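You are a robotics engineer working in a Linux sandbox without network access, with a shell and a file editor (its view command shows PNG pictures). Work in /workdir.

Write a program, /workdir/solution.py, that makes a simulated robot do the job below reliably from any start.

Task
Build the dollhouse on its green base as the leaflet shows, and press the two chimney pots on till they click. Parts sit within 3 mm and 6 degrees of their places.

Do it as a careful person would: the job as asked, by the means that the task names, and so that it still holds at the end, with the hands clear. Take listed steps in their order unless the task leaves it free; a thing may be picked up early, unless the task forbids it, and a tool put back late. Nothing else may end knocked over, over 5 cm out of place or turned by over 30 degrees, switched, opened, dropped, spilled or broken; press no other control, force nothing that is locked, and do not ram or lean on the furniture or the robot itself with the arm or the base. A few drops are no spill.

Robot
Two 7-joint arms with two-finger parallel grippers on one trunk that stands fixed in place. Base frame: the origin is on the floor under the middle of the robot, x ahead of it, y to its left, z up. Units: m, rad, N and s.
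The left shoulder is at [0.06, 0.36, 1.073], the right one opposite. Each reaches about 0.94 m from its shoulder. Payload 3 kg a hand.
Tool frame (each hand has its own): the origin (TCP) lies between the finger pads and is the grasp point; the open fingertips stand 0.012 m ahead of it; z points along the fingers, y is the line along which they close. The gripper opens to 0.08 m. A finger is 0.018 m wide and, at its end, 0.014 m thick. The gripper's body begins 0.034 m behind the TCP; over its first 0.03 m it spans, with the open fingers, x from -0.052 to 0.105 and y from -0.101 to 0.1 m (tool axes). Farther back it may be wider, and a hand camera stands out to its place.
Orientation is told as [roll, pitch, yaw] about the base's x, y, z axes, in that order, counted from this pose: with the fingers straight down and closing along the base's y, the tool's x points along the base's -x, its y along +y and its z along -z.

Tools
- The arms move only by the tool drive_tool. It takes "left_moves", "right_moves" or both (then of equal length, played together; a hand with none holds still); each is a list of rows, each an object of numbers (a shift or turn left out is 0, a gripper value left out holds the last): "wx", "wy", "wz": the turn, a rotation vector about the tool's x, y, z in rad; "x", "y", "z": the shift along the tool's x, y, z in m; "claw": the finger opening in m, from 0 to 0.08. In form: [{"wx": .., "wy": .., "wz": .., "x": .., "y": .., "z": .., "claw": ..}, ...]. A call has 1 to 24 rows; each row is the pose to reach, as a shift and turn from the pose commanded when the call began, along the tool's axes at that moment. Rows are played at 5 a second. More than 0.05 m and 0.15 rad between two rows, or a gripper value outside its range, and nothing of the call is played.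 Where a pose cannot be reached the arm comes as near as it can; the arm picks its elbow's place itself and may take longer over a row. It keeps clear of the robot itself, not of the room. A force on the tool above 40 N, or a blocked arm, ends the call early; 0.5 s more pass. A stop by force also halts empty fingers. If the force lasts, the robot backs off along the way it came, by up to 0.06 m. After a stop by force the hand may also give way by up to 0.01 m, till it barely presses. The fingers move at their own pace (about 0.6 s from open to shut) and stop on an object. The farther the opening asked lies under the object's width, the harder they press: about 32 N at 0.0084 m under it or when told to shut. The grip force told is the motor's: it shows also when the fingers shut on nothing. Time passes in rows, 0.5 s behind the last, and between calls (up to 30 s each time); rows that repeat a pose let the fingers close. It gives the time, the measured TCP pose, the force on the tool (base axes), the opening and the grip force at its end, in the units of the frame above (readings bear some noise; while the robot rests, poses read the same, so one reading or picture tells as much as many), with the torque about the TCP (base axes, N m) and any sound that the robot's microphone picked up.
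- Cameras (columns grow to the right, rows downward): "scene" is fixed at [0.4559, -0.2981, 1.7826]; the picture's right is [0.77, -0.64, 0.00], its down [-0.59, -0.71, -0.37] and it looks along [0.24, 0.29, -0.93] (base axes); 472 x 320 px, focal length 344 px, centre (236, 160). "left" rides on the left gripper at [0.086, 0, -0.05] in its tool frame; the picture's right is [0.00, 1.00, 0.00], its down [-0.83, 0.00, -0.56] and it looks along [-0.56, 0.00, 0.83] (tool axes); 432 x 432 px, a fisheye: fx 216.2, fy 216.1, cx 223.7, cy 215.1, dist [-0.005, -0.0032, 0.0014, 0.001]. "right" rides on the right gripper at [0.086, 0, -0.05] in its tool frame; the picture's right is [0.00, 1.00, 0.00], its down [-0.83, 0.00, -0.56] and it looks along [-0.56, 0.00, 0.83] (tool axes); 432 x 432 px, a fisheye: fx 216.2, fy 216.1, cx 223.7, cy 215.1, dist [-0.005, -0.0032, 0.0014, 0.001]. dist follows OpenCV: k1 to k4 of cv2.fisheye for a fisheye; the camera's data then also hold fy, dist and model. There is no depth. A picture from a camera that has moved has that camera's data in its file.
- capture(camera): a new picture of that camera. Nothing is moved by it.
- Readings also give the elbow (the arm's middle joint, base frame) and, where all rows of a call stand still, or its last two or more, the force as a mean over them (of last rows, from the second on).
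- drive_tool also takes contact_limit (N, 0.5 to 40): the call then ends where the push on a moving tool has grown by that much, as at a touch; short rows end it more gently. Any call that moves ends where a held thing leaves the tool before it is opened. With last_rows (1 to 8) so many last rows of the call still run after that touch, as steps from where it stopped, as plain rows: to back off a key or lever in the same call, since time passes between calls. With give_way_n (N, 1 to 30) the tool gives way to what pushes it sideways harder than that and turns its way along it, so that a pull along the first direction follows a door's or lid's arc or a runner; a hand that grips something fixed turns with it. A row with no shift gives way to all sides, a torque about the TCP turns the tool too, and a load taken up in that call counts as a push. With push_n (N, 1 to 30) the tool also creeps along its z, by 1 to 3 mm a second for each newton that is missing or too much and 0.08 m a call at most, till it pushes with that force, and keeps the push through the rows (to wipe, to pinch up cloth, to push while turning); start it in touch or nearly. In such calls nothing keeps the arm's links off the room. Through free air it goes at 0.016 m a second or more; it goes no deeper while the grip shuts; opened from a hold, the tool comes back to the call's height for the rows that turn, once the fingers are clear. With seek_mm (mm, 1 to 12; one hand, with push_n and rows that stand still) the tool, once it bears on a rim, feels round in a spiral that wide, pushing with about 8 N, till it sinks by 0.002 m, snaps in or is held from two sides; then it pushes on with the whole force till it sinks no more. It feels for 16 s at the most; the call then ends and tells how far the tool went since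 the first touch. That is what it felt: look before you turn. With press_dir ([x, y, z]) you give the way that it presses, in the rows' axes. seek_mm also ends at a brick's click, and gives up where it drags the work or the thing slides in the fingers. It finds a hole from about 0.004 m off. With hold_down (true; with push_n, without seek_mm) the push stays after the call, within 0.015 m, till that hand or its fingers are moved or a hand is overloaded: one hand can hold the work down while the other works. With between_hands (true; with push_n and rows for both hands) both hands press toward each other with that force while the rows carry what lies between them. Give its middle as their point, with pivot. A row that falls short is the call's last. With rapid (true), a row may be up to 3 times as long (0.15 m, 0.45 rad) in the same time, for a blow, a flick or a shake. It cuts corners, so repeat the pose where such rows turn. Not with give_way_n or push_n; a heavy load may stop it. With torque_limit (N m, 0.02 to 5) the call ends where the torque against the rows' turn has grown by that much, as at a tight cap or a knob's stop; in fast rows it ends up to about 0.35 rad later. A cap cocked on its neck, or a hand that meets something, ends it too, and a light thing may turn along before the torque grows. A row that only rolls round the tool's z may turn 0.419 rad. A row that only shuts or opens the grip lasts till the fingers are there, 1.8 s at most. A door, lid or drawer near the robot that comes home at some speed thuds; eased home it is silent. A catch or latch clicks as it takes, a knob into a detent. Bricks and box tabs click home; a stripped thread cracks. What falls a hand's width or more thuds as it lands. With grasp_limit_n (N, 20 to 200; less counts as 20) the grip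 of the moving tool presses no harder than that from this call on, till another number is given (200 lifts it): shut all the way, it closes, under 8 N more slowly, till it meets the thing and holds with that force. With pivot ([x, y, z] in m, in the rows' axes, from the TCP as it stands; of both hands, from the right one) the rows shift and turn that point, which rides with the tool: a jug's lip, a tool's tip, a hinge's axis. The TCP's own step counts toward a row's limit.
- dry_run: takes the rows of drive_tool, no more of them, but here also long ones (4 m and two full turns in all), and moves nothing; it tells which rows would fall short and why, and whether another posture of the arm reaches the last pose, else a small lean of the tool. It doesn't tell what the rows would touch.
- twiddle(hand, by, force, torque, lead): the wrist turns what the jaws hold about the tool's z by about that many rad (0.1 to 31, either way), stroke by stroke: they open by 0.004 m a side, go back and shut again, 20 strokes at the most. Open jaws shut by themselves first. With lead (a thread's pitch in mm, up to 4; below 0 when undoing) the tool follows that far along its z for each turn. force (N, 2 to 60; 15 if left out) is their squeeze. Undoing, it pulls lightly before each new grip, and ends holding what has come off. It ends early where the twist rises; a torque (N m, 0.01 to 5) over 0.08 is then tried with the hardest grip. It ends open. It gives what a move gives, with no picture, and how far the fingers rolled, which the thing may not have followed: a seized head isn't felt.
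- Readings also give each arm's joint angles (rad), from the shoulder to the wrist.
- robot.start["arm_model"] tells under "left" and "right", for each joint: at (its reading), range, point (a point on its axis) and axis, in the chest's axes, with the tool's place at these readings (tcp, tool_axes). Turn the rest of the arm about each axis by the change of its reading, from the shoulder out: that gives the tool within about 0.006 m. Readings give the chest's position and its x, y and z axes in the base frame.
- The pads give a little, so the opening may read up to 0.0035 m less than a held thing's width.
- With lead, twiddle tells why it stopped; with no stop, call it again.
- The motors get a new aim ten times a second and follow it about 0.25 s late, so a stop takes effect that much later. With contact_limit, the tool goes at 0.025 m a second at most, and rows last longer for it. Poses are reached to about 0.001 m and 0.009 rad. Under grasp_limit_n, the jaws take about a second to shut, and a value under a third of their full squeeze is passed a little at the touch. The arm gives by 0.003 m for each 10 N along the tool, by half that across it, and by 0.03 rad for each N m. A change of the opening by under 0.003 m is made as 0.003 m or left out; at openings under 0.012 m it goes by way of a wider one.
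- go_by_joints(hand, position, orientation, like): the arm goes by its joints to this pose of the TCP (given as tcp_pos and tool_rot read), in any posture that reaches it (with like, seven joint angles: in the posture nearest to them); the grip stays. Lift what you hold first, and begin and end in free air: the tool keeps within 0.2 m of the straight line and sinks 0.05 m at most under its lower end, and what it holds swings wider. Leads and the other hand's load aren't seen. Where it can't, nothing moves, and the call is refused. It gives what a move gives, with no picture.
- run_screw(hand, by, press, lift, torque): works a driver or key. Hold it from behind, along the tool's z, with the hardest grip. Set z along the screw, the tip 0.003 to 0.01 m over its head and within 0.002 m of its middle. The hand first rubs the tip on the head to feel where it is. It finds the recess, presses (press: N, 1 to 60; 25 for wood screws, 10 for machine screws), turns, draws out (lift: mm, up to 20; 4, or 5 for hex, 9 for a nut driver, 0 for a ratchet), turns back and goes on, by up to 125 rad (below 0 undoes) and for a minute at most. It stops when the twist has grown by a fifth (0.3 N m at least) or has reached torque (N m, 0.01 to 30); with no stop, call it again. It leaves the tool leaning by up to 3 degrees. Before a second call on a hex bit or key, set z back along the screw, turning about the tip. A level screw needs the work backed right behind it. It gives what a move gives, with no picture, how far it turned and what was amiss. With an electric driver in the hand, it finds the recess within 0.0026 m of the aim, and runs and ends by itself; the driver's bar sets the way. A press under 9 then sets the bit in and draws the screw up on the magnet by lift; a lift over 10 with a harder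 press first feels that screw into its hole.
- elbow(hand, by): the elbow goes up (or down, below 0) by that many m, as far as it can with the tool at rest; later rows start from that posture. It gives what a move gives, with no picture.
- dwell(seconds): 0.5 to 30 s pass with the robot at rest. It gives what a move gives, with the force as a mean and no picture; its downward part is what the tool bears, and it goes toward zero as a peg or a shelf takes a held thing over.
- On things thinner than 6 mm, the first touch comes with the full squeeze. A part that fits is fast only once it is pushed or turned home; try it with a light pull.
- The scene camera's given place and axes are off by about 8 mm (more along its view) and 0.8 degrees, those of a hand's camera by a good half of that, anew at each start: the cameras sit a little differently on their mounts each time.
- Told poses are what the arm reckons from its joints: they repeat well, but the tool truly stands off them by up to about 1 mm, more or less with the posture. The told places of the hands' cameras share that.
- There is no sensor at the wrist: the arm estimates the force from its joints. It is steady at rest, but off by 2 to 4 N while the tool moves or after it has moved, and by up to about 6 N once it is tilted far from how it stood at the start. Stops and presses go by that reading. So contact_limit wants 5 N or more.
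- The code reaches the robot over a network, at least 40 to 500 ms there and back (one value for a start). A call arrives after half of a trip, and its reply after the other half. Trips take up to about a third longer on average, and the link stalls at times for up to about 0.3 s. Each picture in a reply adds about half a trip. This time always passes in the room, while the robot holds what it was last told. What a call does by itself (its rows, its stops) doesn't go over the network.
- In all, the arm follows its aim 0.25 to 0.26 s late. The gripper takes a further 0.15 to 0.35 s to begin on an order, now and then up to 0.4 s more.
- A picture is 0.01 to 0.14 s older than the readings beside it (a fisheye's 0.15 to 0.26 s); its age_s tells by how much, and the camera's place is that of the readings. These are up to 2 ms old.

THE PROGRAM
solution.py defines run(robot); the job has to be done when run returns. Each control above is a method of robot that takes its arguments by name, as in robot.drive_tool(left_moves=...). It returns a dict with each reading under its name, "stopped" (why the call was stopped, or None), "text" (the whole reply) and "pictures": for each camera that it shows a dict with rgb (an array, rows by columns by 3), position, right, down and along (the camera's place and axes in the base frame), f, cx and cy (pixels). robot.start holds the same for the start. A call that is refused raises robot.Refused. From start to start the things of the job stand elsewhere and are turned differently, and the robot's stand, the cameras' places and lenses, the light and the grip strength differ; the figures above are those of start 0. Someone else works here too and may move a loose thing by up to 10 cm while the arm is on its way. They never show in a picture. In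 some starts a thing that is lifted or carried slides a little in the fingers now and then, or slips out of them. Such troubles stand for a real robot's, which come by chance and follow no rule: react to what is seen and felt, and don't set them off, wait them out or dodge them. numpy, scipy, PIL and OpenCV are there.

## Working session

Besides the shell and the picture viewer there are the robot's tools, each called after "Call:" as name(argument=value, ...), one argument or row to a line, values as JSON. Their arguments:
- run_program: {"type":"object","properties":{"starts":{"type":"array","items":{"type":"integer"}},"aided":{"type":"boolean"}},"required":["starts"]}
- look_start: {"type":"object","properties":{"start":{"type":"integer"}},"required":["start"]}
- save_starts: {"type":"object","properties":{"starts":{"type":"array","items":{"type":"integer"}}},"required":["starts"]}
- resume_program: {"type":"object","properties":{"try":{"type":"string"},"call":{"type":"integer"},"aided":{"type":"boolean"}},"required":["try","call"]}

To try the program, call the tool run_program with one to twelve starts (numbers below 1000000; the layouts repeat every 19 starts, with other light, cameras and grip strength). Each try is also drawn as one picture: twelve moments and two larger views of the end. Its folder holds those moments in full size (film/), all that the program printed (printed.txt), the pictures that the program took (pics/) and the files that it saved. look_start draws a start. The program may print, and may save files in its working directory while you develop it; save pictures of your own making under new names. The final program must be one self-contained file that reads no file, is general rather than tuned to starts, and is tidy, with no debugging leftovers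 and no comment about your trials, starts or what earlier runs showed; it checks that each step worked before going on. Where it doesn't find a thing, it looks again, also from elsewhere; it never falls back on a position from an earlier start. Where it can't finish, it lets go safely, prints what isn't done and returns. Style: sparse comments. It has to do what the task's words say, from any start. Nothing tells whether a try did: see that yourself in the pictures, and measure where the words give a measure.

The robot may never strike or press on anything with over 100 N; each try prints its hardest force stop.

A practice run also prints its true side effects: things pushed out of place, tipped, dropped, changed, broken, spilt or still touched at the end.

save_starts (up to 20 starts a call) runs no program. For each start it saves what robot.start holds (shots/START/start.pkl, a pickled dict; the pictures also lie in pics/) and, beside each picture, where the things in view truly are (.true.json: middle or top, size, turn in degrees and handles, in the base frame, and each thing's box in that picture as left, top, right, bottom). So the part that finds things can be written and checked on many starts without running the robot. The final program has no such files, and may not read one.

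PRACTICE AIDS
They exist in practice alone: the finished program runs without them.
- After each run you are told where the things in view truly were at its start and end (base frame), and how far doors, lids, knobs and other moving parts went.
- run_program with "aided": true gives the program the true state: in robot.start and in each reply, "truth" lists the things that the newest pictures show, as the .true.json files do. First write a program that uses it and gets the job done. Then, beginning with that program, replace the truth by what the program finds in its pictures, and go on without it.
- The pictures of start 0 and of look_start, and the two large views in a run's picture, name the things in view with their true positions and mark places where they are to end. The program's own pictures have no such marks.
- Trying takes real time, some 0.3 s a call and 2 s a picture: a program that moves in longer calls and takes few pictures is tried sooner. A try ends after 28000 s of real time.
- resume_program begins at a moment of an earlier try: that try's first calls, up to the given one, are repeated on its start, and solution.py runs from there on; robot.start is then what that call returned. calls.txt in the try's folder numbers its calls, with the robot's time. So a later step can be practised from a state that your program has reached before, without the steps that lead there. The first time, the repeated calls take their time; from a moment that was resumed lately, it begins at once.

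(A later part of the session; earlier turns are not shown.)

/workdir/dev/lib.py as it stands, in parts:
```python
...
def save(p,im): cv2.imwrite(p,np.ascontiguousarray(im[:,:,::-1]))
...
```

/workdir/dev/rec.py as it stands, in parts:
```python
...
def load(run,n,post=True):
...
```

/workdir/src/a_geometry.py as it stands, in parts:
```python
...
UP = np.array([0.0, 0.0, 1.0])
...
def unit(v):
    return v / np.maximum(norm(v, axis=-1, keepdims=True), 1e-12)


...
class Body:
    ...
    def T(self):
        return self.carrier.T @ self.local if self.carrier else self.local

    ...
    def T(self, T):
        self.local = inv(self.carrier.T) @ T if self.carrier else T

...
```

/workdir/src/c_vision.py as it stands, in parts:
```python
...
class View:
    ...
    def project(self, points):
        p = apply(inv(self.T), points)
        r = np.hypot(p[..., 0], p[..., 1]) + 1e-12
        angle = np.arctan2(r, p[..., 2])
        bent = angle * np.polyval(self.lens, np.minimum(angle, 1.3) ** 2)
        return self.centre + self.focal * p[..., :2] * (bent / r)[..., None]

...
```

View /workdir/v/b.png

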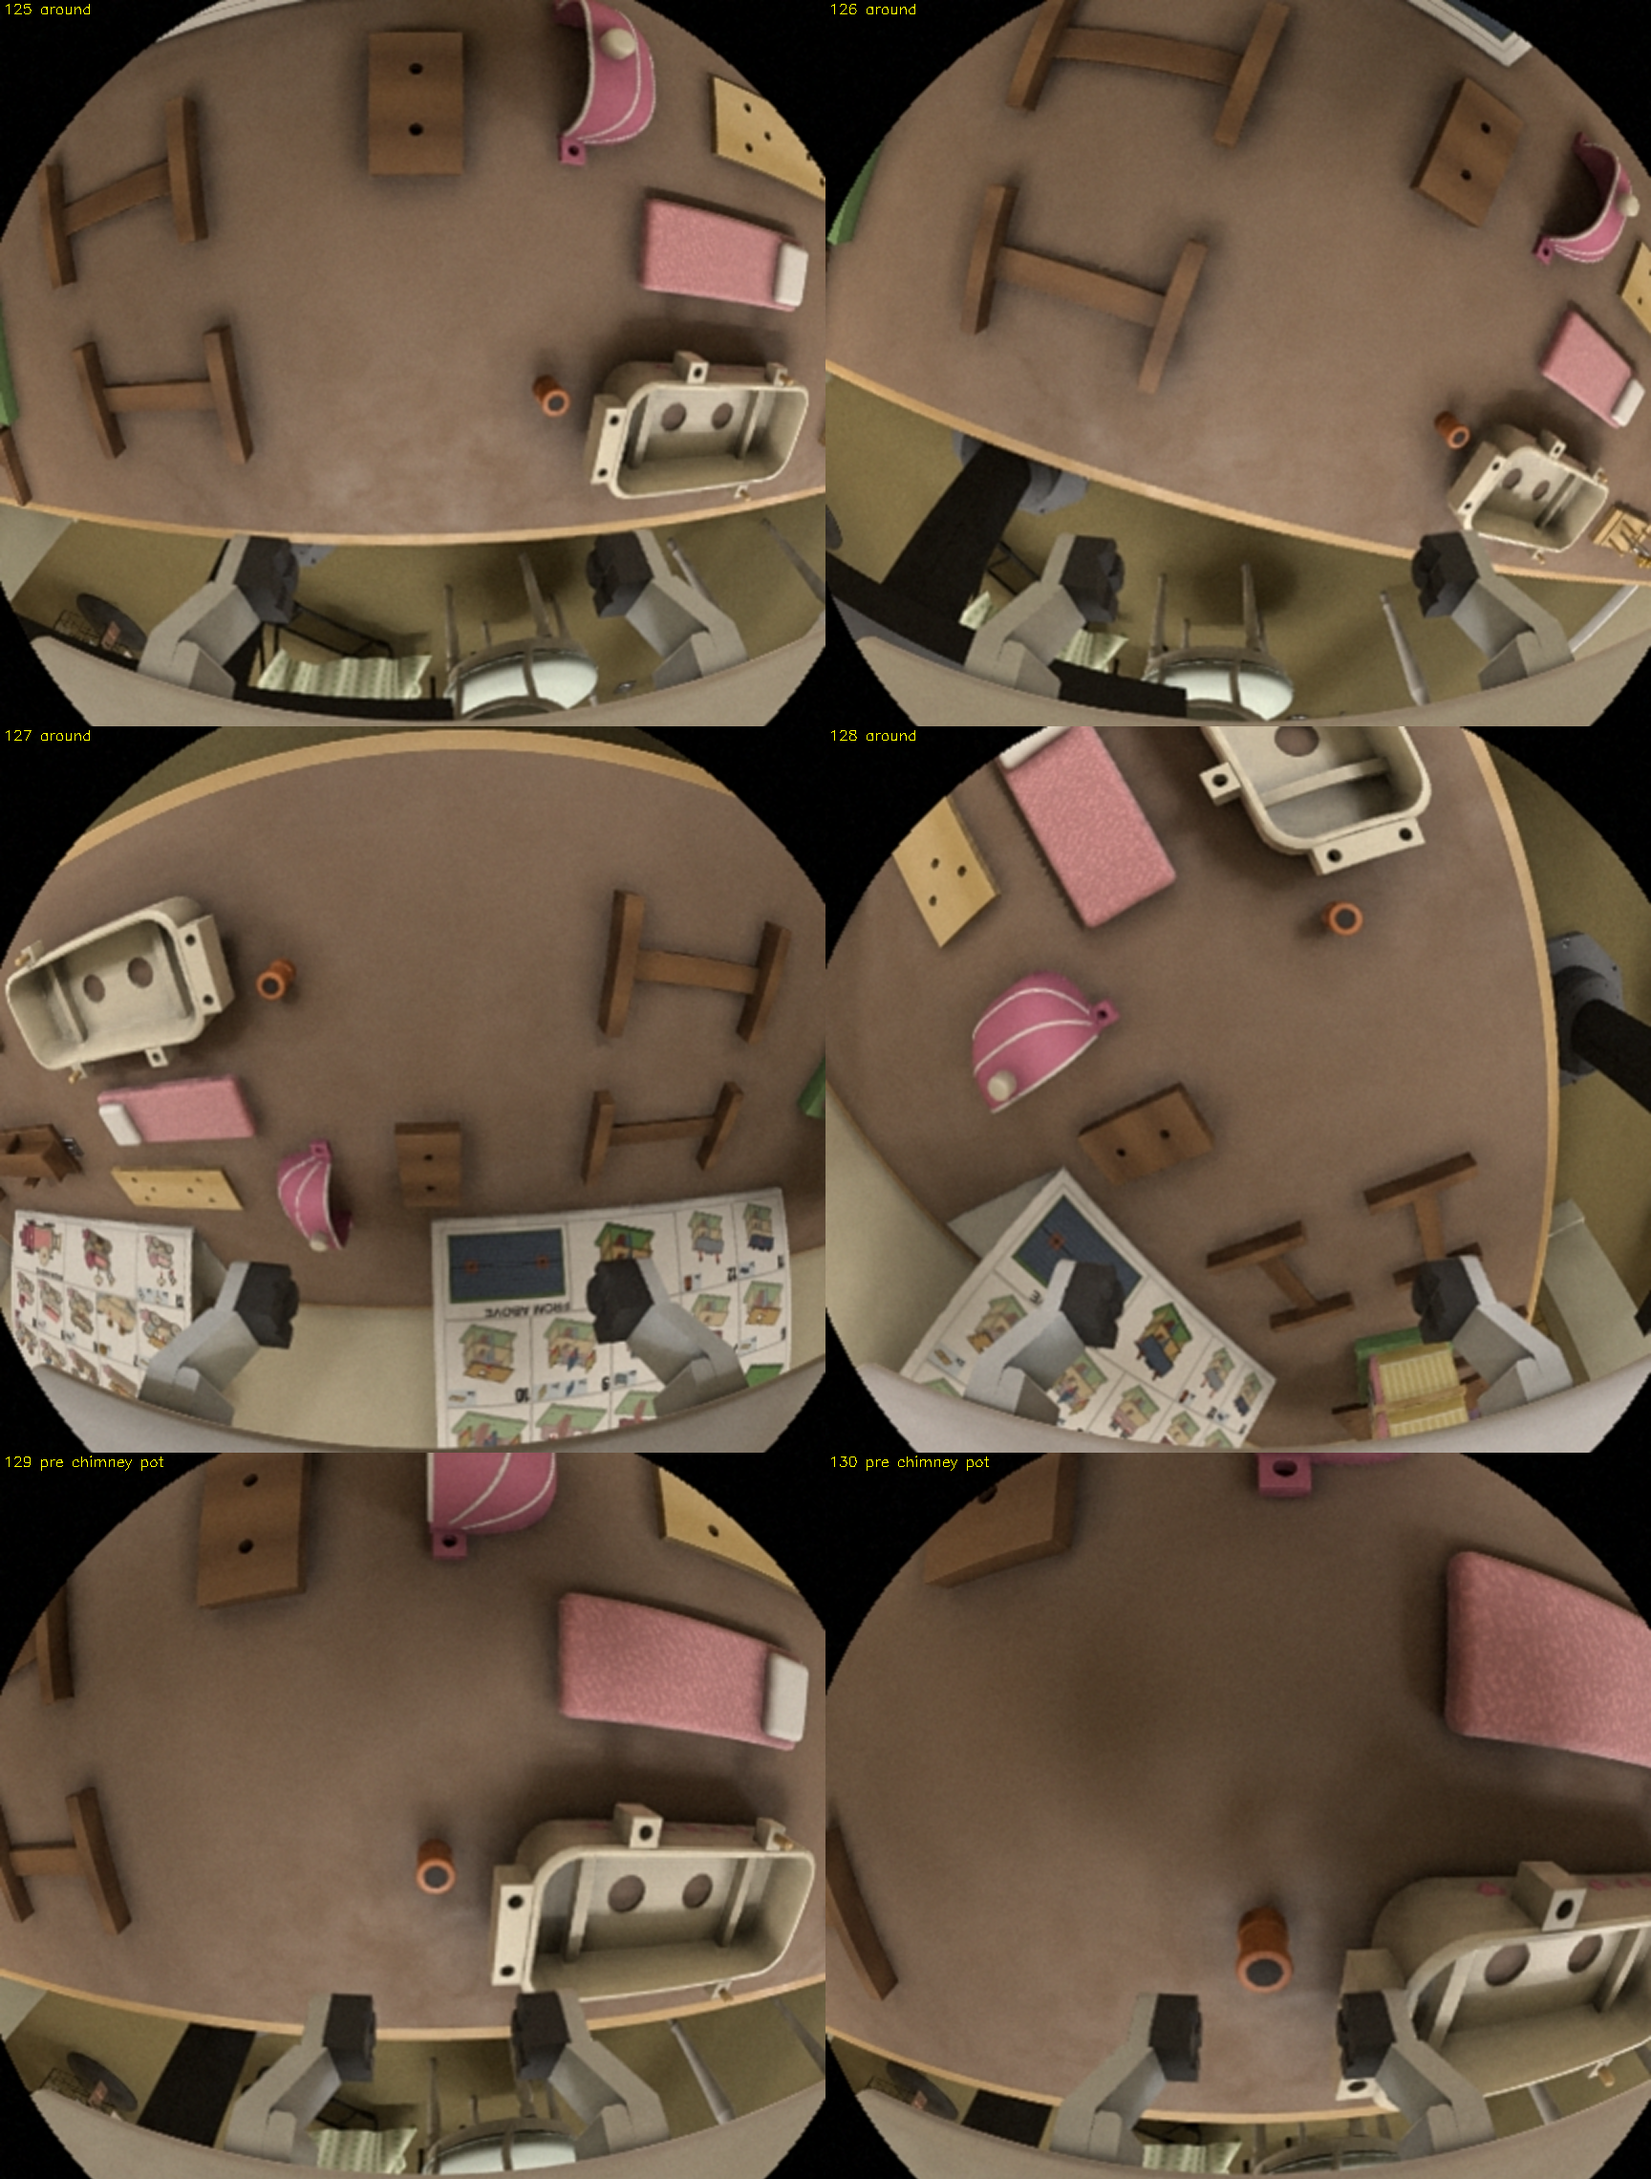

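View /workdir/v/a.png

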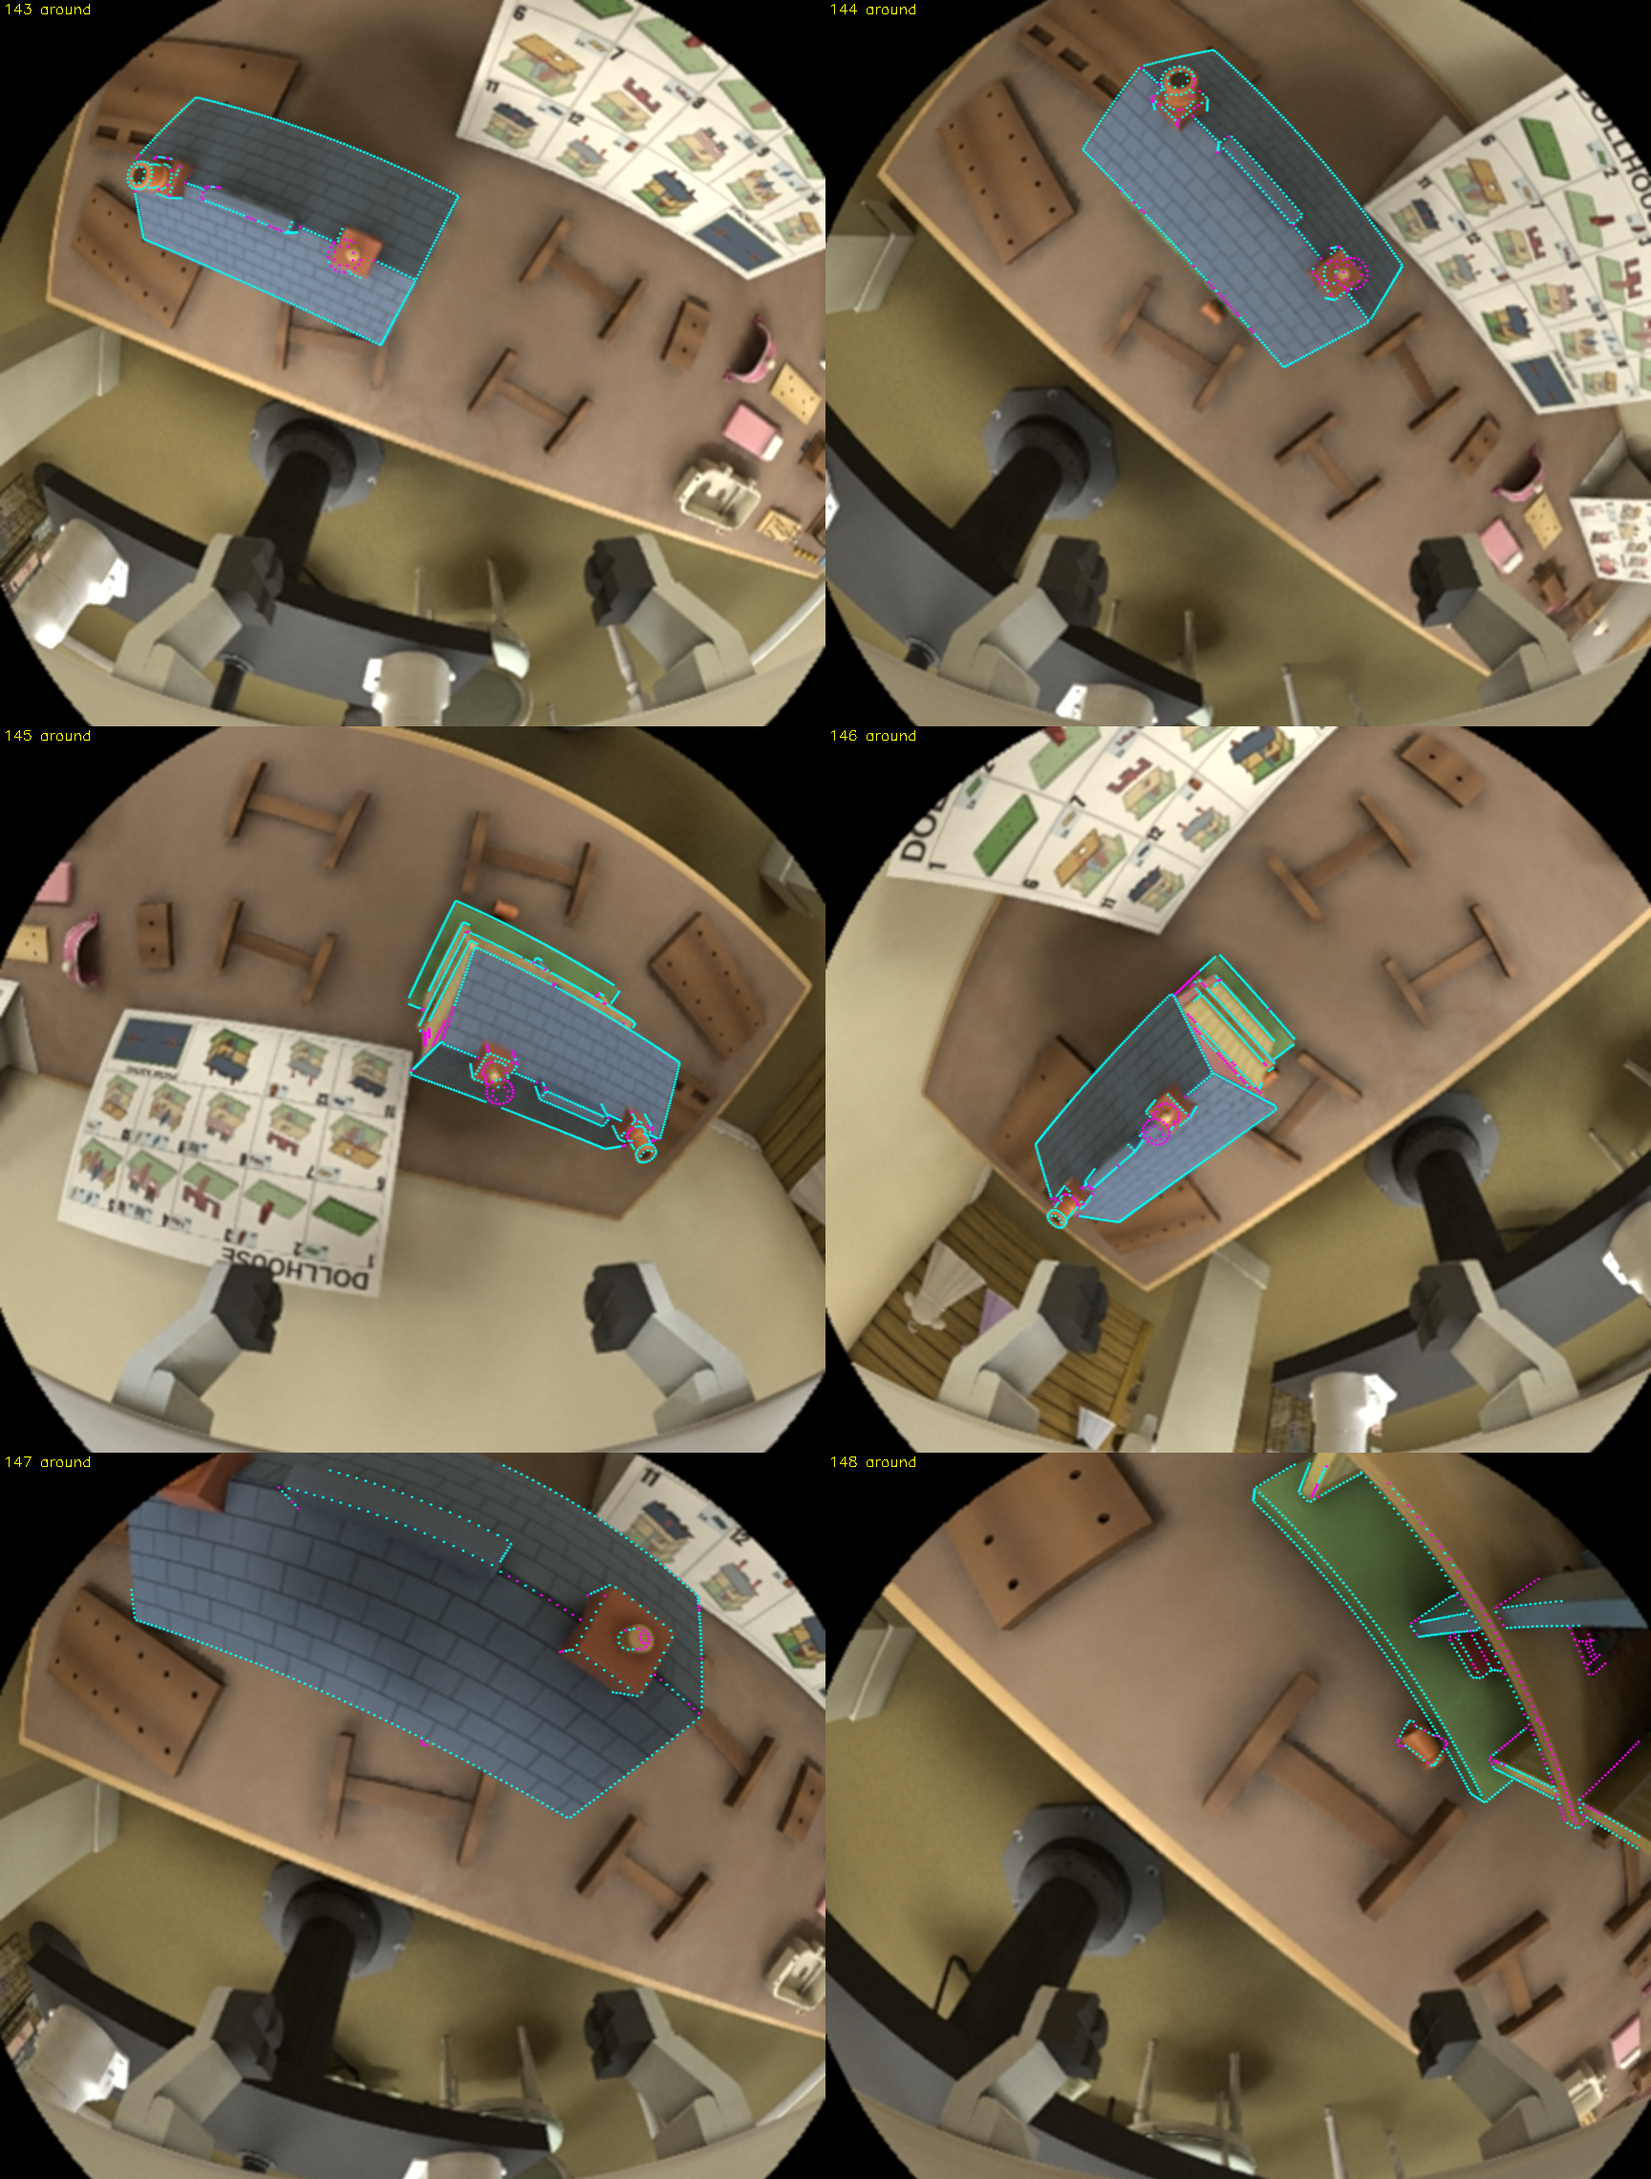

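```bash
cd /workdir && cat dev/inject.py | head -30; ls runs | sed 's/_start.*//' | sort | uniq -c | tr '\n' ' '; echo; for d in runs/*/; do if [ -f $d/log.txt ] && grep -q 'step 0 ' $d/log.txt && ! grep -q -i INJECT $d/log.txt; then n=$(grep -c DROP $d/log.txt); e=$(grep END $d/log.txt | cut -c17-90); if [ $n -gt 0 ] || [ -n "$e" ]; then echo "$(basename $d) $e"; grep DROP $d/log.txt | cut -c1-120; fi; fi; done
```

```text
class Proxy:
    def __init__(s, b, prob):
        s.real, s.b, s.prob, s.due, s.clock = b.robot, b, prob, {}, {}
        s.rng = np.random.default_rng(SEED + sum(int(p['rgb'].sum()) for p in b.robot.start.get('pictures', {}).values()))
    def __getattr__(s, k): return getattr(s.real, k)
    def drive_tool(s, **kw):
        arm = s.b.left if 'left_moves' in kw else s.b.right; key = arm.side + '_moves'; rows = kw[key]; part = arm.load
        if part is not None and part not in s.due:
            s.due[part] = s.rng.uniform(0.9, 5.5) if s.rng.random() < s.prob.get(part.name, s.prob['*']) else np.inf
        if part is not None and s.due[part] < np.inf:
            k = int(s.due[part] / 0.2)
            if k < len(rows) and not kw.get('contact_limit'):
                s.due[part] = np.inf; k = max(k, 0)
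                rows = rows[:k] + [dict(r, claw=min(arm.width + 0.006, 0.08)) for r in (rows[k:k + 2] + rows[-1:])[:2]]
                s.real.drive_tool(**{key: rows}); DEV['calls'] += 1
                reply = dict(s.real.drive_tool(**{key: [{'claw': 0.0}] * 3})); reply['stopped'] = 'INJECTED: the held thing left the tool'
                return reply
            s.due[part] -= 0.2 * len(rows) + 0.6
        return s.real.drive_tool(**kw)
def TEST(b):
    b.robot = b.left.robot = b.right.robot = Proxy(b, PROB)
    try:
        b.build(); print('done')
    except (Trouble, Dropped, b.robot.Refused) as trouble:
        note('END', repr(trouble)); b.give_up(); print('Stopped:', trouble, len(b.steps))
SEED, PROB = 0, {'*': 0.25, 'chimney pot': 0.4}
      1 002       1 003       1 004       1 005       1 006       1 007       1 008       1 009       1 010       3 011       4 012       2 013       2 014       2 015       1 016       4 017       1 018      12 019       6 020       1 021      12 022       1 023      12 024      12 025      12 026       4 027       1 028      12 029      12 030       1 031       1 032       1 033      12 034 
019_start201 END Trouble('the side wall does not go in')
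019_start207 ND Dropped()
  370 c182 v57 DROP floor hand [0.608 0.028 0.865] picked at [0.609 0.028 0.749]
019_start211 ND Trouble('the side wall does not go in')
022_start403 ND Trouble('the side wall is not to be found')
  587 c261 v82 DROP 18 side wall hand [0.622 0.318 0.931] rest [0.638 0.318 0.769]
022_start404 ND Refused('it found no way there; nothing moved')
022_start405 ND Refused('it found no way there; nothing moved')
022_start406 ND Refused('it found no way there; nothing moved')
022_start407 ND Trouble('the right hand cannot reach its place')
022_start408 ND Refused('it found no way there; nothing moved')
022_start410 ND Trouble('the right hand cannot reach its place')
022_start411 D Trouble('the hands cannot meet over the door wall')
  180 c66 v24 DROP 10 door wall hand [0.834 0.083 0.91 ] rest [0.819 0.284 0.768]
024_start501 
  518 c239 v74 DROP 14 window hand [0.787 0.258 0.897] rest [0.787 0.258 0.745]
024_start502 
  496 c214 v68 DROP 15 window hand [0.819 0.126 0.968] rest [0.775 0.345 0.745]
024_start503 D Trouble('no grasp on the staircase is in reach')
  118 c40 v15 DROP 9 staircase hand [ 0.873 -0.431  0.865] rest [ 0.883 -0.455  0.763]
024_start504 END Trouble('the chimney pot could not be set')
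  744 c388 v120 DROP 8 chimney pot hand [ 0.693 -0.41   0.845] rest [ 0.684 -0.46   0.732]
028_start800 END Trouble('the inner wall is not to be found')
  574 c287 v90 DROP 21 inner wall hand [0.659 0.261 0.907] rest [0.63  0.365 0.77 ]
030_start1008 END Trouble('no grasp on the side wall is in reach')
  264 c114 v36 DROP 16 side wall hand [ 0.714 -0.025  0.918] rest [0.629 0.241 0.769]
  623 c261 v82 DROP 15 window hand [0.759 0.302 0.792] rest [0.76  0.302 0.745]
  796 c333 v104 DROP 19 side wall hand [0.724 0.154 0.992] rest [0.619 0.43  0.769]
034_start1100 END Trouble('the side wall is not to be found')
  600 c271 v84 DROP 19 side wall hand [0.628 0.418 0.906] rest [0.644 0.417 0.768]
034_start1101 
  190 c82 v28 DROP 10 door wall hand [0.857 0.286 0.907] rest [0.855 0.285 0.769]
 1037 c474 v150 DROP 3 roof hand [0.783 0.01  0.989] rest [ 0.644 -0.264  0.772]
034_start1103 END Trouble('the side wall is not to be found')
  348 c121 v41 DROP 13 window hand [0.768 0.167 0.79 ] rest [0.769 0.167 0.745]
  995 c360 v112 DROP 19 side wall hand [0.602 0.429 0.902] rest [0.618 0.429 0.769]
034_start1104 END Trouble('the chimney pot could not be set')
034_start1107 END Trouble('no grasp on the chimney pot is in reach')
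  898 c440 v142 DROP 8 chimney pot hand [ 0.764 -0.097  1.016] rest [ 0.67  -0.434  0.732]
034_start1109 
  122 c45 v16 DROP 9 staircase hand [ 0.828 -0.032  0.872] rest [ 0.856 -0.4    0.764]
034_start1110 
  338 c159 v51 DROP 20 inner wall hand [0.676 0.126 0.91 ] rest [0.624 0.191 0.768]
```

```bash
cd /workdir && ls v | head -50; sed -n '/DROP 19/,$p' runs/034_start1103/log.txt | grep -v guess | cut -c1-150 | head -30
```

```text
a.png
a0.png
b.png
c.png
  995 c360 v112 DROP 19 side wall hand [0.602 0.429 0.902] rest [0.618 0.429 0.769]
  997 c361 v112   TEXT heard: thud
 1016 c369 v116   root short rack 0.61/272 [14.5 0.3 -0.4|2 0 -3]
 1016 c369 v116   near inner wall 0.63/273 0.81 [-14.5 -0.2 0.8|-4 213 -1]
 1016 c369 v116   KNOCKED inner wall
 1016 c369 v116   track side wall 0.35 [0.737 0.486 0.764] up [-0.61 -0.05  0.79]
 1074 c380 v120   track side wall 0.25 [0.618 0.435 0.764] up [-0.12 -0.05  0.99]
 1116 c388 v124   root base 0.69/1447 [0.2 0.0 -0.0|-2 -3 -2]
 1116 c388 v124   near side wall 0.64/92 0.66 [0.6 0.8 -0.2|1 11 7]
 1116 c388 v124   track side wall 0.35 [0.958 0.074 0.765] up [-0.28  0.56  0.78]
 1172 c398 v128   track side wall 0.34 [0.751 0.493 0.76 ] up [-0.19  0.09  0.98]
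 1221 c407 v132   track side wall 0.36 [0.738 0.491 0.768] up [0.75 0.22 0.62]
 1221 c407 v132 END Trouble('the side wall is not to be found')
```

```bash
cd /workdir/dev && cat > leaf.py <<'E'
from rec import *
ims=[]
for run,n in (('034_start1107',6),('034_start1107',5),('034_start1107',13),('034_start1107',12),('034_start1107',11)):
    b,arm,v=load(run,n)
    eye=v.T[:3,3]; fwd=unit(np.array([1.02,-0.18,0.85])-eye); r=unit(np.cross(fwd,UP)); d=np.cross(fwd,r)
    u,w=np.meshgrid(np.linspace(-1,1,1000),np.linspace(-0.7,0.7,700))
    P=eye+fwd+u[...,None]*r+w[...,None]*d
    px=v.project(P).astype(np.float32)
    ims.append(cv2.remap(v.rgb,px,None,cv2.INTER_CUBIC).clip(0,255).astype(np.uint8))
save('/workdir/v/c.png',np.vstack([np.hstack(ims[1:3]),np.hstack(ims[3:5])]))
E
python leaf.py; python rec.py 034_start1106 s2 60 124; grep -A6 -B3 LEANS ../runs/034_start1106/log.txt | cut -c1-140; ls ../*.md ../notes* 2>/dev/null
```

```text
  456 c184 v59   off [0.1 -1.1 11.5|4 4 -5]
  460 c185 v59   height 0.6 [ 0.3 -1.   2.8]
  464 c188 v60 see base 0.54/477 [0.1 0.4 0.2|4 1 -2]
  464 c188 v60   LEANS door wall 0.86/16
  464 c188 v60   check 0.68 [0.1 0.4 -0.2|5 0 5]
  464 c188 v60 #### step 6 cpu 97
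  464 c188 v60   NUDGE door wall right [ 1.  -0.1 -0. ] cost 1.8
  511 c202 v64   root base 0.69/1477 [-0.4 0.7 0.2|1 1 -1]
  511 c202 v64   root floor 0.74/752 [-0.4 0.8 0.5|-1 2 -1]
  511 c202 v64   root long rack 0.68/314 [-0.2 1.1 0.9|-5 -0 2]
--
  959 c392 v123   off [0.0 -1.6 10.2|-7 2 1]
  966 c393 v123   height -0.4 [ 0.6  1.3 -1.5]
  970 c396 v124 see base 0.48/670 [-0.4 0.2 -0.1|-0 -1 2]
  970 c396 v124   LEANS window wall 0.72/22
  970 c396 v124   check 0.66 [0.0 -0.4 -0.9|6 -0 4]
  970 c396 v124 #### step 14 cpu 173
  970 c396 v124   NUDGE window wall right [ 1.  -0.1 -0. ] cost 1.4
 1028 c413 v128   near floor 0.65/266 0.65 [0.2 0.9 1.3|17 -1 3]
 1028 c413 v128   near window wall 0.66/262 0.66 [0.6 1.0 0.4|8 -3 -1]
 1028 c413 v128   near side wall 0.67/278 0.72 [5.0 1.6 0.5|7 -71 8]
```

View /workdir/v/c.png

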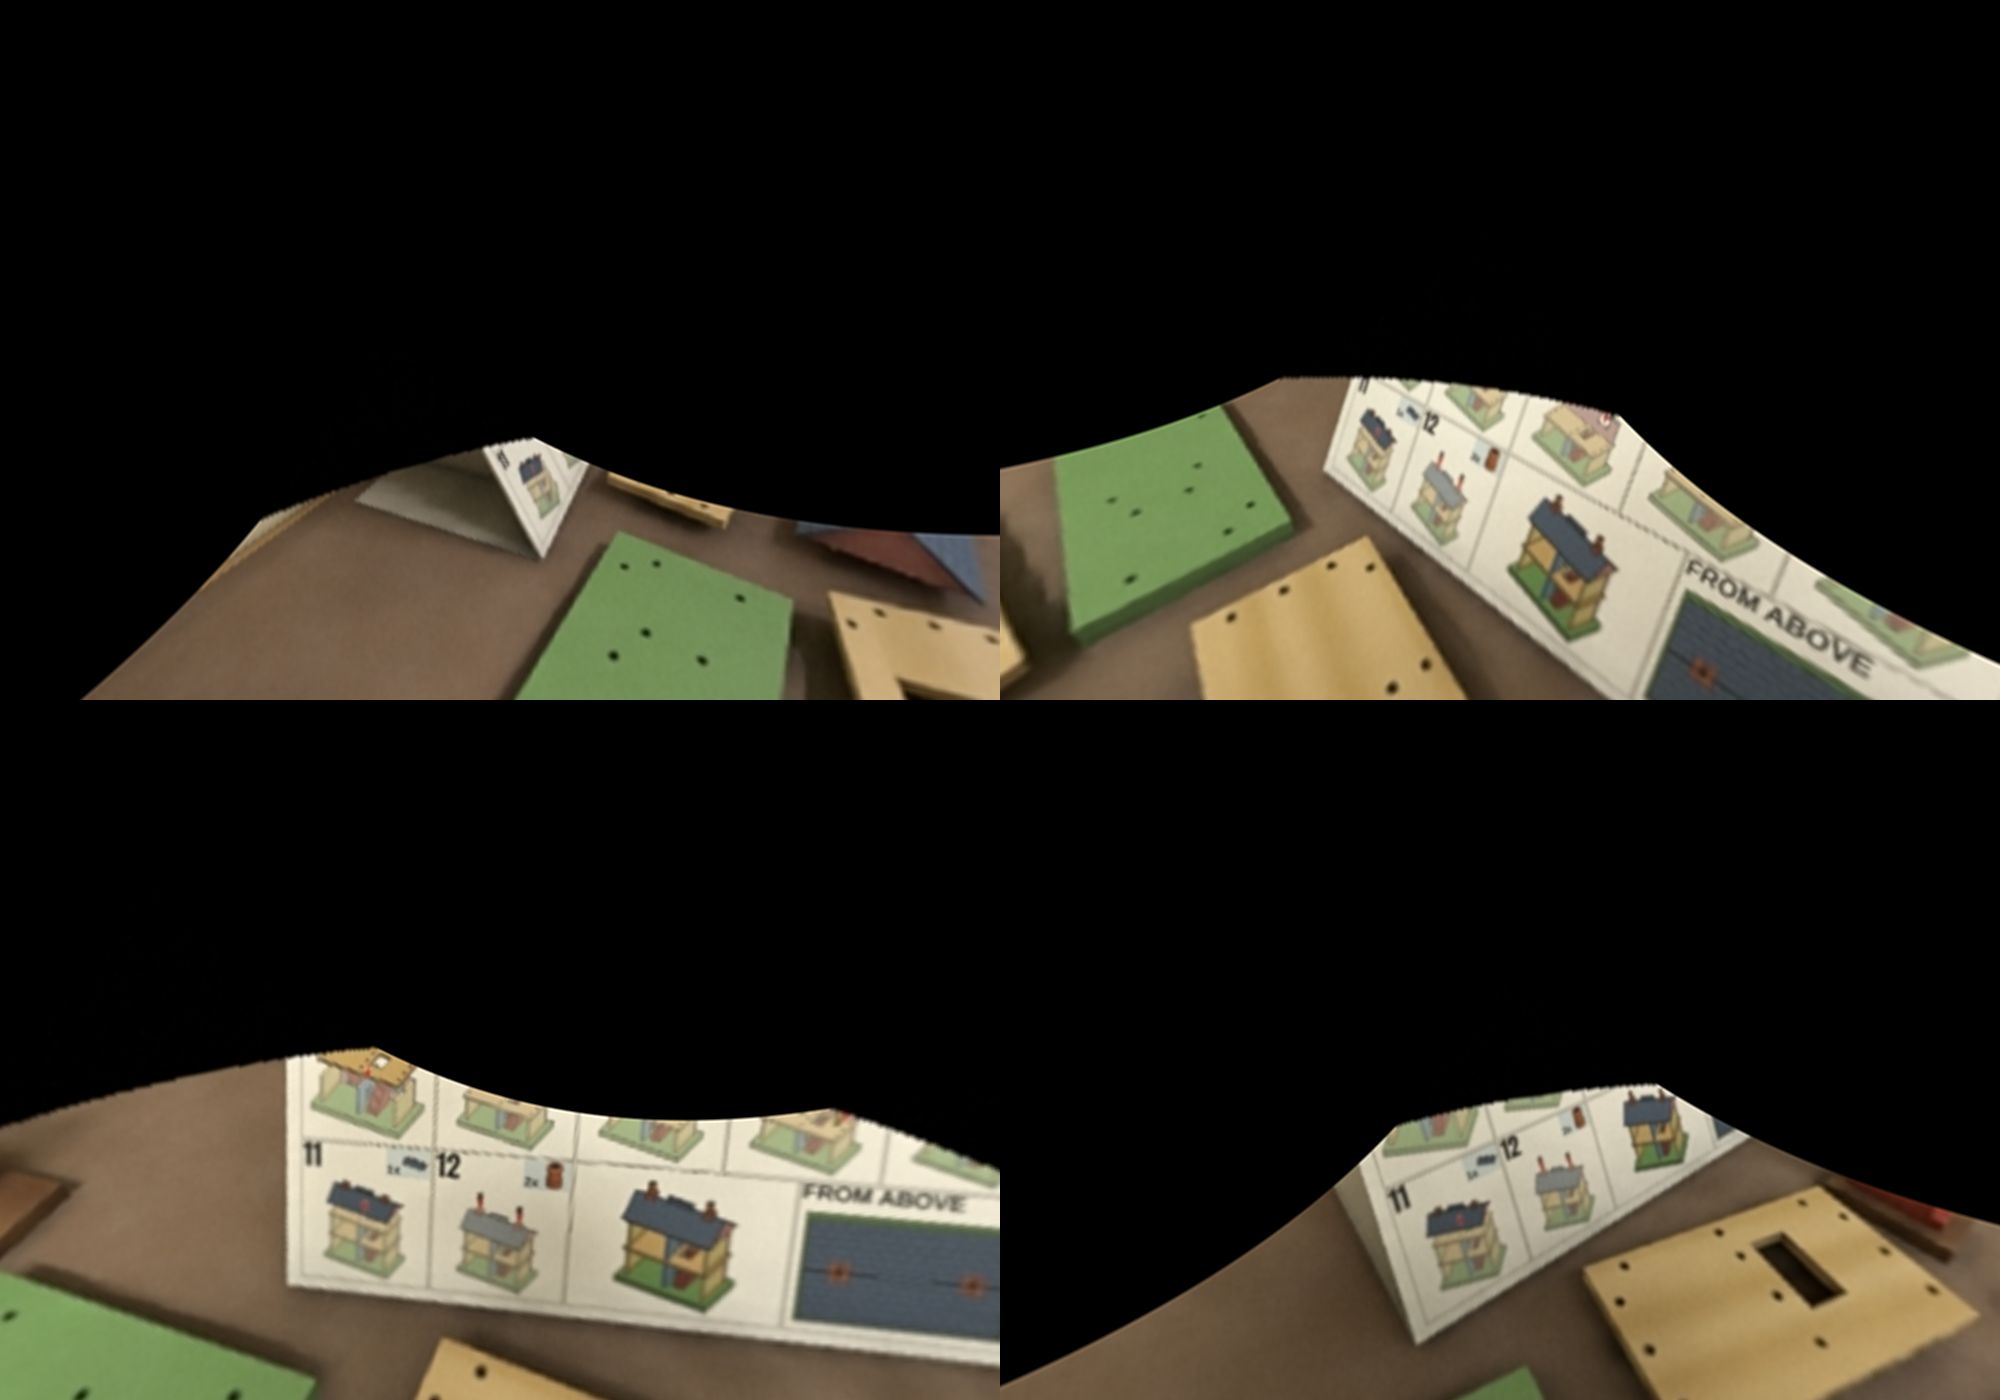

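View /workdir/v/a.png

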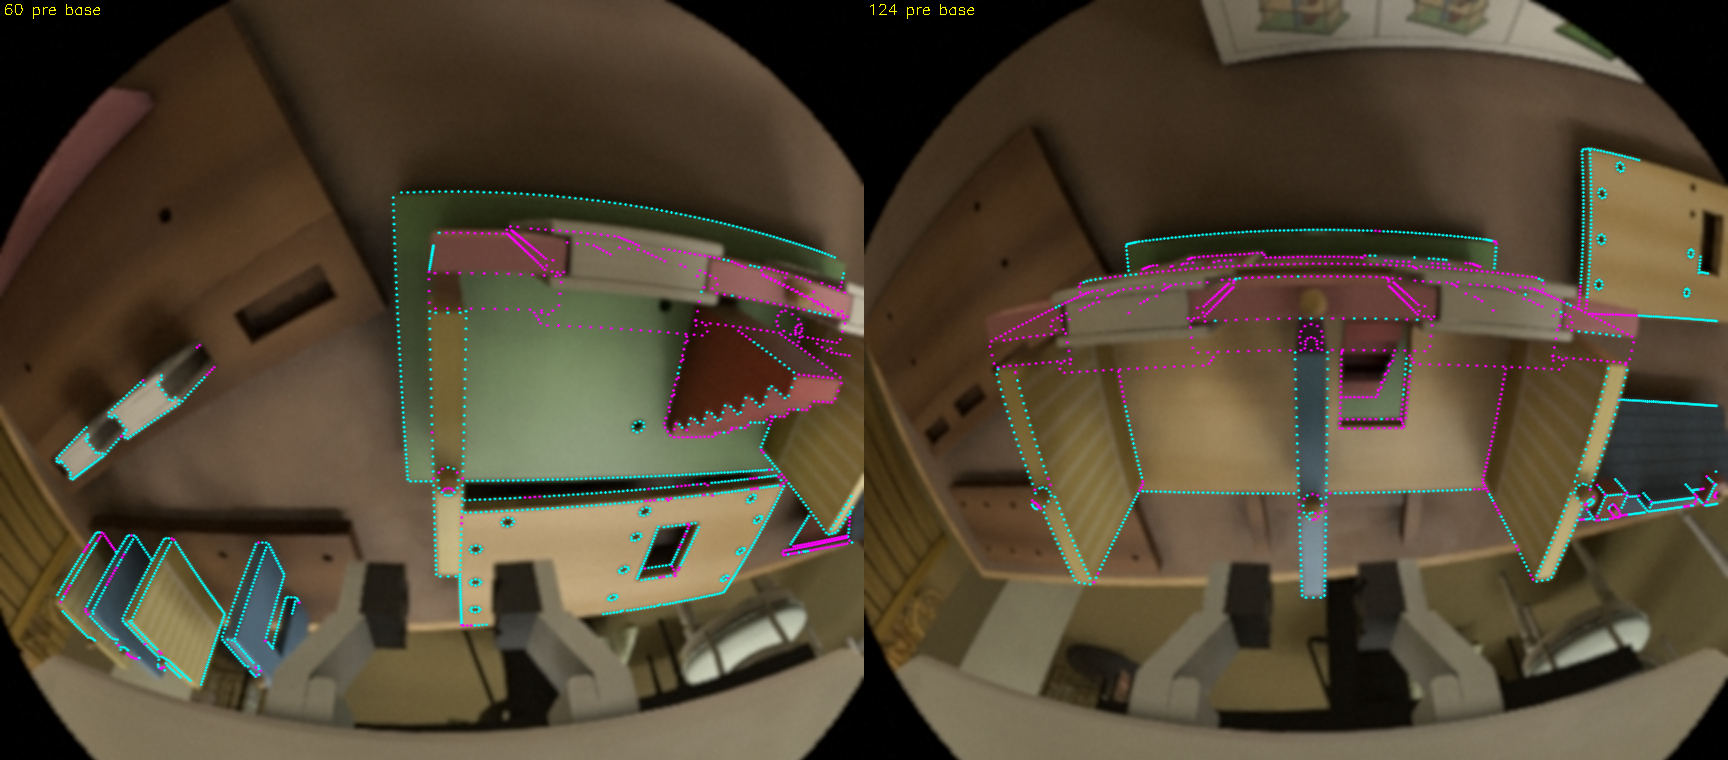

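```bash
cd /workdir/dev && cat > leaf.py <<'E'
from rec import *
ims=[]
for run,n in (('034_start1107',145),('034_start1107',144)):
    b,arm,v=load(run,n)
    eye=v.T[:3,3]; fwd=unit(np.array([1.04,-0.2,0.88])-eye); r=unit(np.cross(fwd,UP)); d=np.cross(fwd,r)
    u,w=np.meshgrid(np.linspace(-0.7,0.7,1400),np.linspace(-0.45,0.25,700))
    P=eye+fwd+u[...,None]*r+w[...,None]*d
    px=v.project(P).astype(np.float32)
    ims.append(cv2.remap(v.rgb,px,None,cv2.INTER_CUBIC).clip(0,255).astype(np.uint8))
save('/workdir/v/c.png',ims[0])
E
python leaf.py; sed -n '/#### step 5 /,/#### step 6 /p;/#### step 13 /,/#### step 14 /p' ../runs/034_start1106/log.txt | cut -c1-150;  python rec.py 034_start1106 s1 56 57 58 59 118 119 120 121 122 123
```

```text
  384 c152 v49 #### step 5 cpu 82
  391 c153 v49 == side wall left lean 0 cost 1.1
  396 c155 v50 see short rack 0.73/647 [0.3 -0.6 -0.2|-1 -1 1]
  401 c158 v51 see short rack 0.66/711 [-0.2 -0.3 0.2|-0 1 -1]
  404 c159 v51   grip 8.1 [-0.6 -0.6 0.6|6 2 4]
  410 c162 v52 see base 0.68/341 [-0.5 -0.5 0.5|2 2 -0] held 0.64/93 [-0.5 0.8 -0.0|2 -4 3]
  421 c166 v53 see base 0.63/318 [0.6 -0.5 -0.8|-6 0 1] held 0.56/62 [-0.6 0.8 -0.0|1 -4 2]
  421 c166 v53   off [-0.5 -0.3 11.0|3 -6 -0]
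  424 c167 v53   STOP stopped in row 6 (left hand): touch [-1.  -1.9 -1.8]
  424 c167 v53   height 7.1 [-1.  -1.9 -1.8]
  427 c170 v54 see base 0.63/318 [0.1 0.3 -0.0|-1 1 -2] held 0.59/64 [-1.3 0.9 -0.1|1 -8 3]
  427 c170 v54   off [-0.2 -1.6 10.8|-0 3 1]
  432 c172 v55 see base 0.65/317 [-0.0 0.1 0.2|1 -1 -1] held 0.58/62 [-1.2 1.0 -0.1|1 -8 3]
  432 c172 v55   off [-0.5 -0.5 11.0|-1 3 3]
  436 c174 v56 see base 0.63/321 [-0.3 0.1 0.0|-0 1 1] held 0.58/60 [-1.1 0.7 0.0|1 -8 2]
  436 c174 v56   off [0.2 0.3 11.1|-1 1 -7]
  439 c175 v56   STOP stopped in row 6 (left hand): touch [-1.3 -1.1 -1.4]
  439 c175 v56   height 7.6 [-1.3 -1.1 -1.4]
  442 c178 v57 see base 0.49/351 [0.3 0.0 0.4|8 -2 6] held 0.57/61 [-1.3 0.8 -0.3|1 -12 3]
  442 c178 v57   off [-0.1 1.8 11.2|-13 0 -8]
  448 c179 v57   STOP stopped in row 6 (left hand): touch [-0.3  0.1 -1.2]
  448 c179 v57   height 8.0 [-0.3  0.1 -1.2]
  451 c182 v58 see base 0.55/319 [-0.2 0.3 -0.1|-6 -2 -4] held 0.54/64 [-1.4 0.8 -0.0|1 -14 1]
  451 c182 v58   off [0.5 -2.4 11.0|2 2 5]
  456 c184 v59 see base 0.52/322 [-0.2 -0.2 -0.4|-2 0 1] held 0.54/64 [-1.4 0.5 0.0|1 -14 1]
  456 c184 v59   off [0.1 -1.1 11.5|4 4 -5]
  460 c185 v59   height 0.6 [ 0.3 -1.   2.8]
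  464 c188 v60 see base 0.54/477 [0.1 0.4 0.2|4 1 -2]
  464 c188 v60   LEANS door wall 0.86/16
  464 c188 v60   check 0.68 [0.1 0.4 -0.2|5 0 5]
  464 c188 v60 #### step 6 cpu 97
  897 c363 v114 #### step 13 cpu 157
  897 c363 v114 == inner wall left lean 5 cost 0.5
  902 c365 v115 see short rack 0.73/93 [-0.1 1.2 0.3|-0 0 3]
  908 c368 v116 see short rack 0.75/121 [0.2 -1.0 -0.6|0 1 -3]
  910 c369 v116   grip 8.1 [-1.8 0.6 0.6|-2 -4 -0]
  917 c372 v117 see base 0.67/415 [0.1 0.5 0.4|2 -1 0] held 0.71/77 [-2.1 0.8 0.9|1 3 3]
  926 c376 v118 see base 0.57/730 [0.3 -0.4 -0.2|-2 0 -1] held 0.54/51 [-1.9 0.9 1.0|0 3 4]
  926 c376 v118   off [-1.1 0.2 11.7|7 -0 1]
  930 c378 v119 see base 0.56/740 [-0.1 0.3 0.1|2 0 1] held 0.57/49 [-2.3 0.9 0.9|1 3 3]
  930 c378 v119   off [-0.1 -0.8 10.8|-4 -1 2]
  934 c380 v120 see base 0.57/738 [0.0 -0.3 0.0|-4 -1 2] held 0.55/48 [-2.7 0.7 0.8|0 3 3]
  934 c380 v120   off [0.3 -0.1 10.8|-0 0 -1]
  937 c381 v120   STOP stopped in row 6 (left hand): touch [-2.   1.8  0.1]
  937 c381 v120   height 6.9 [-2.   1.8  0.1]
  941 c384 v121 see base 0.42/742 [0.1 -0.2 -0.1|1 0 1] held 0.61/51 [-3.1 0.9 1.3|1 1 4]
  941 c384 v121   off [-0.0 -0.6 10.5|1 -7 -0]
  946 c385 v121   STOP stopped in row 6 (left hand): touch [-1.5  2.1 -0.3]
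  946 c385 v121   height 6.7 [-1.5  2.1 -0.3]
  949 c388 v122 see base 0.42/748 [0.0 0.3 0.1|-3 -0 2] held 0.56/47 [-3.1 0.7 1.4|1 -1 2]
  949 c388 v122   off [0.1 1.0 10.5|-4 1 -0]
  956 c389 v122   STOP stopped in row 6 (left hand): touch [-1.7  1.   1.4]
  956 c389 v122   height 6.8 [-1.7  1.   1.4]
  959 c392 v123 see base 0.40/737 [-0.0 0.4 0.1|0 -0 3] held 0.55/49 [-3.1 0.6 1.1|0 -5 3]
  959 c392 v123   off [0.0 -1.6 10.2|-7 2 1]
  966 c393 v123   height -0.4 [ 0.6  1.3 -1.5]
  970 c396 v124 see base 0.48/670 [-0.4 0.2 -0.1|-0 -1 2]
  970 c396 v124   LEANS window wall 0.72/22
  970 c396 v124   check 0.66 [0.0 -0.4 -0.9|6 -0 4]
  970 c396 v124 #### step 14 cpu 173
```

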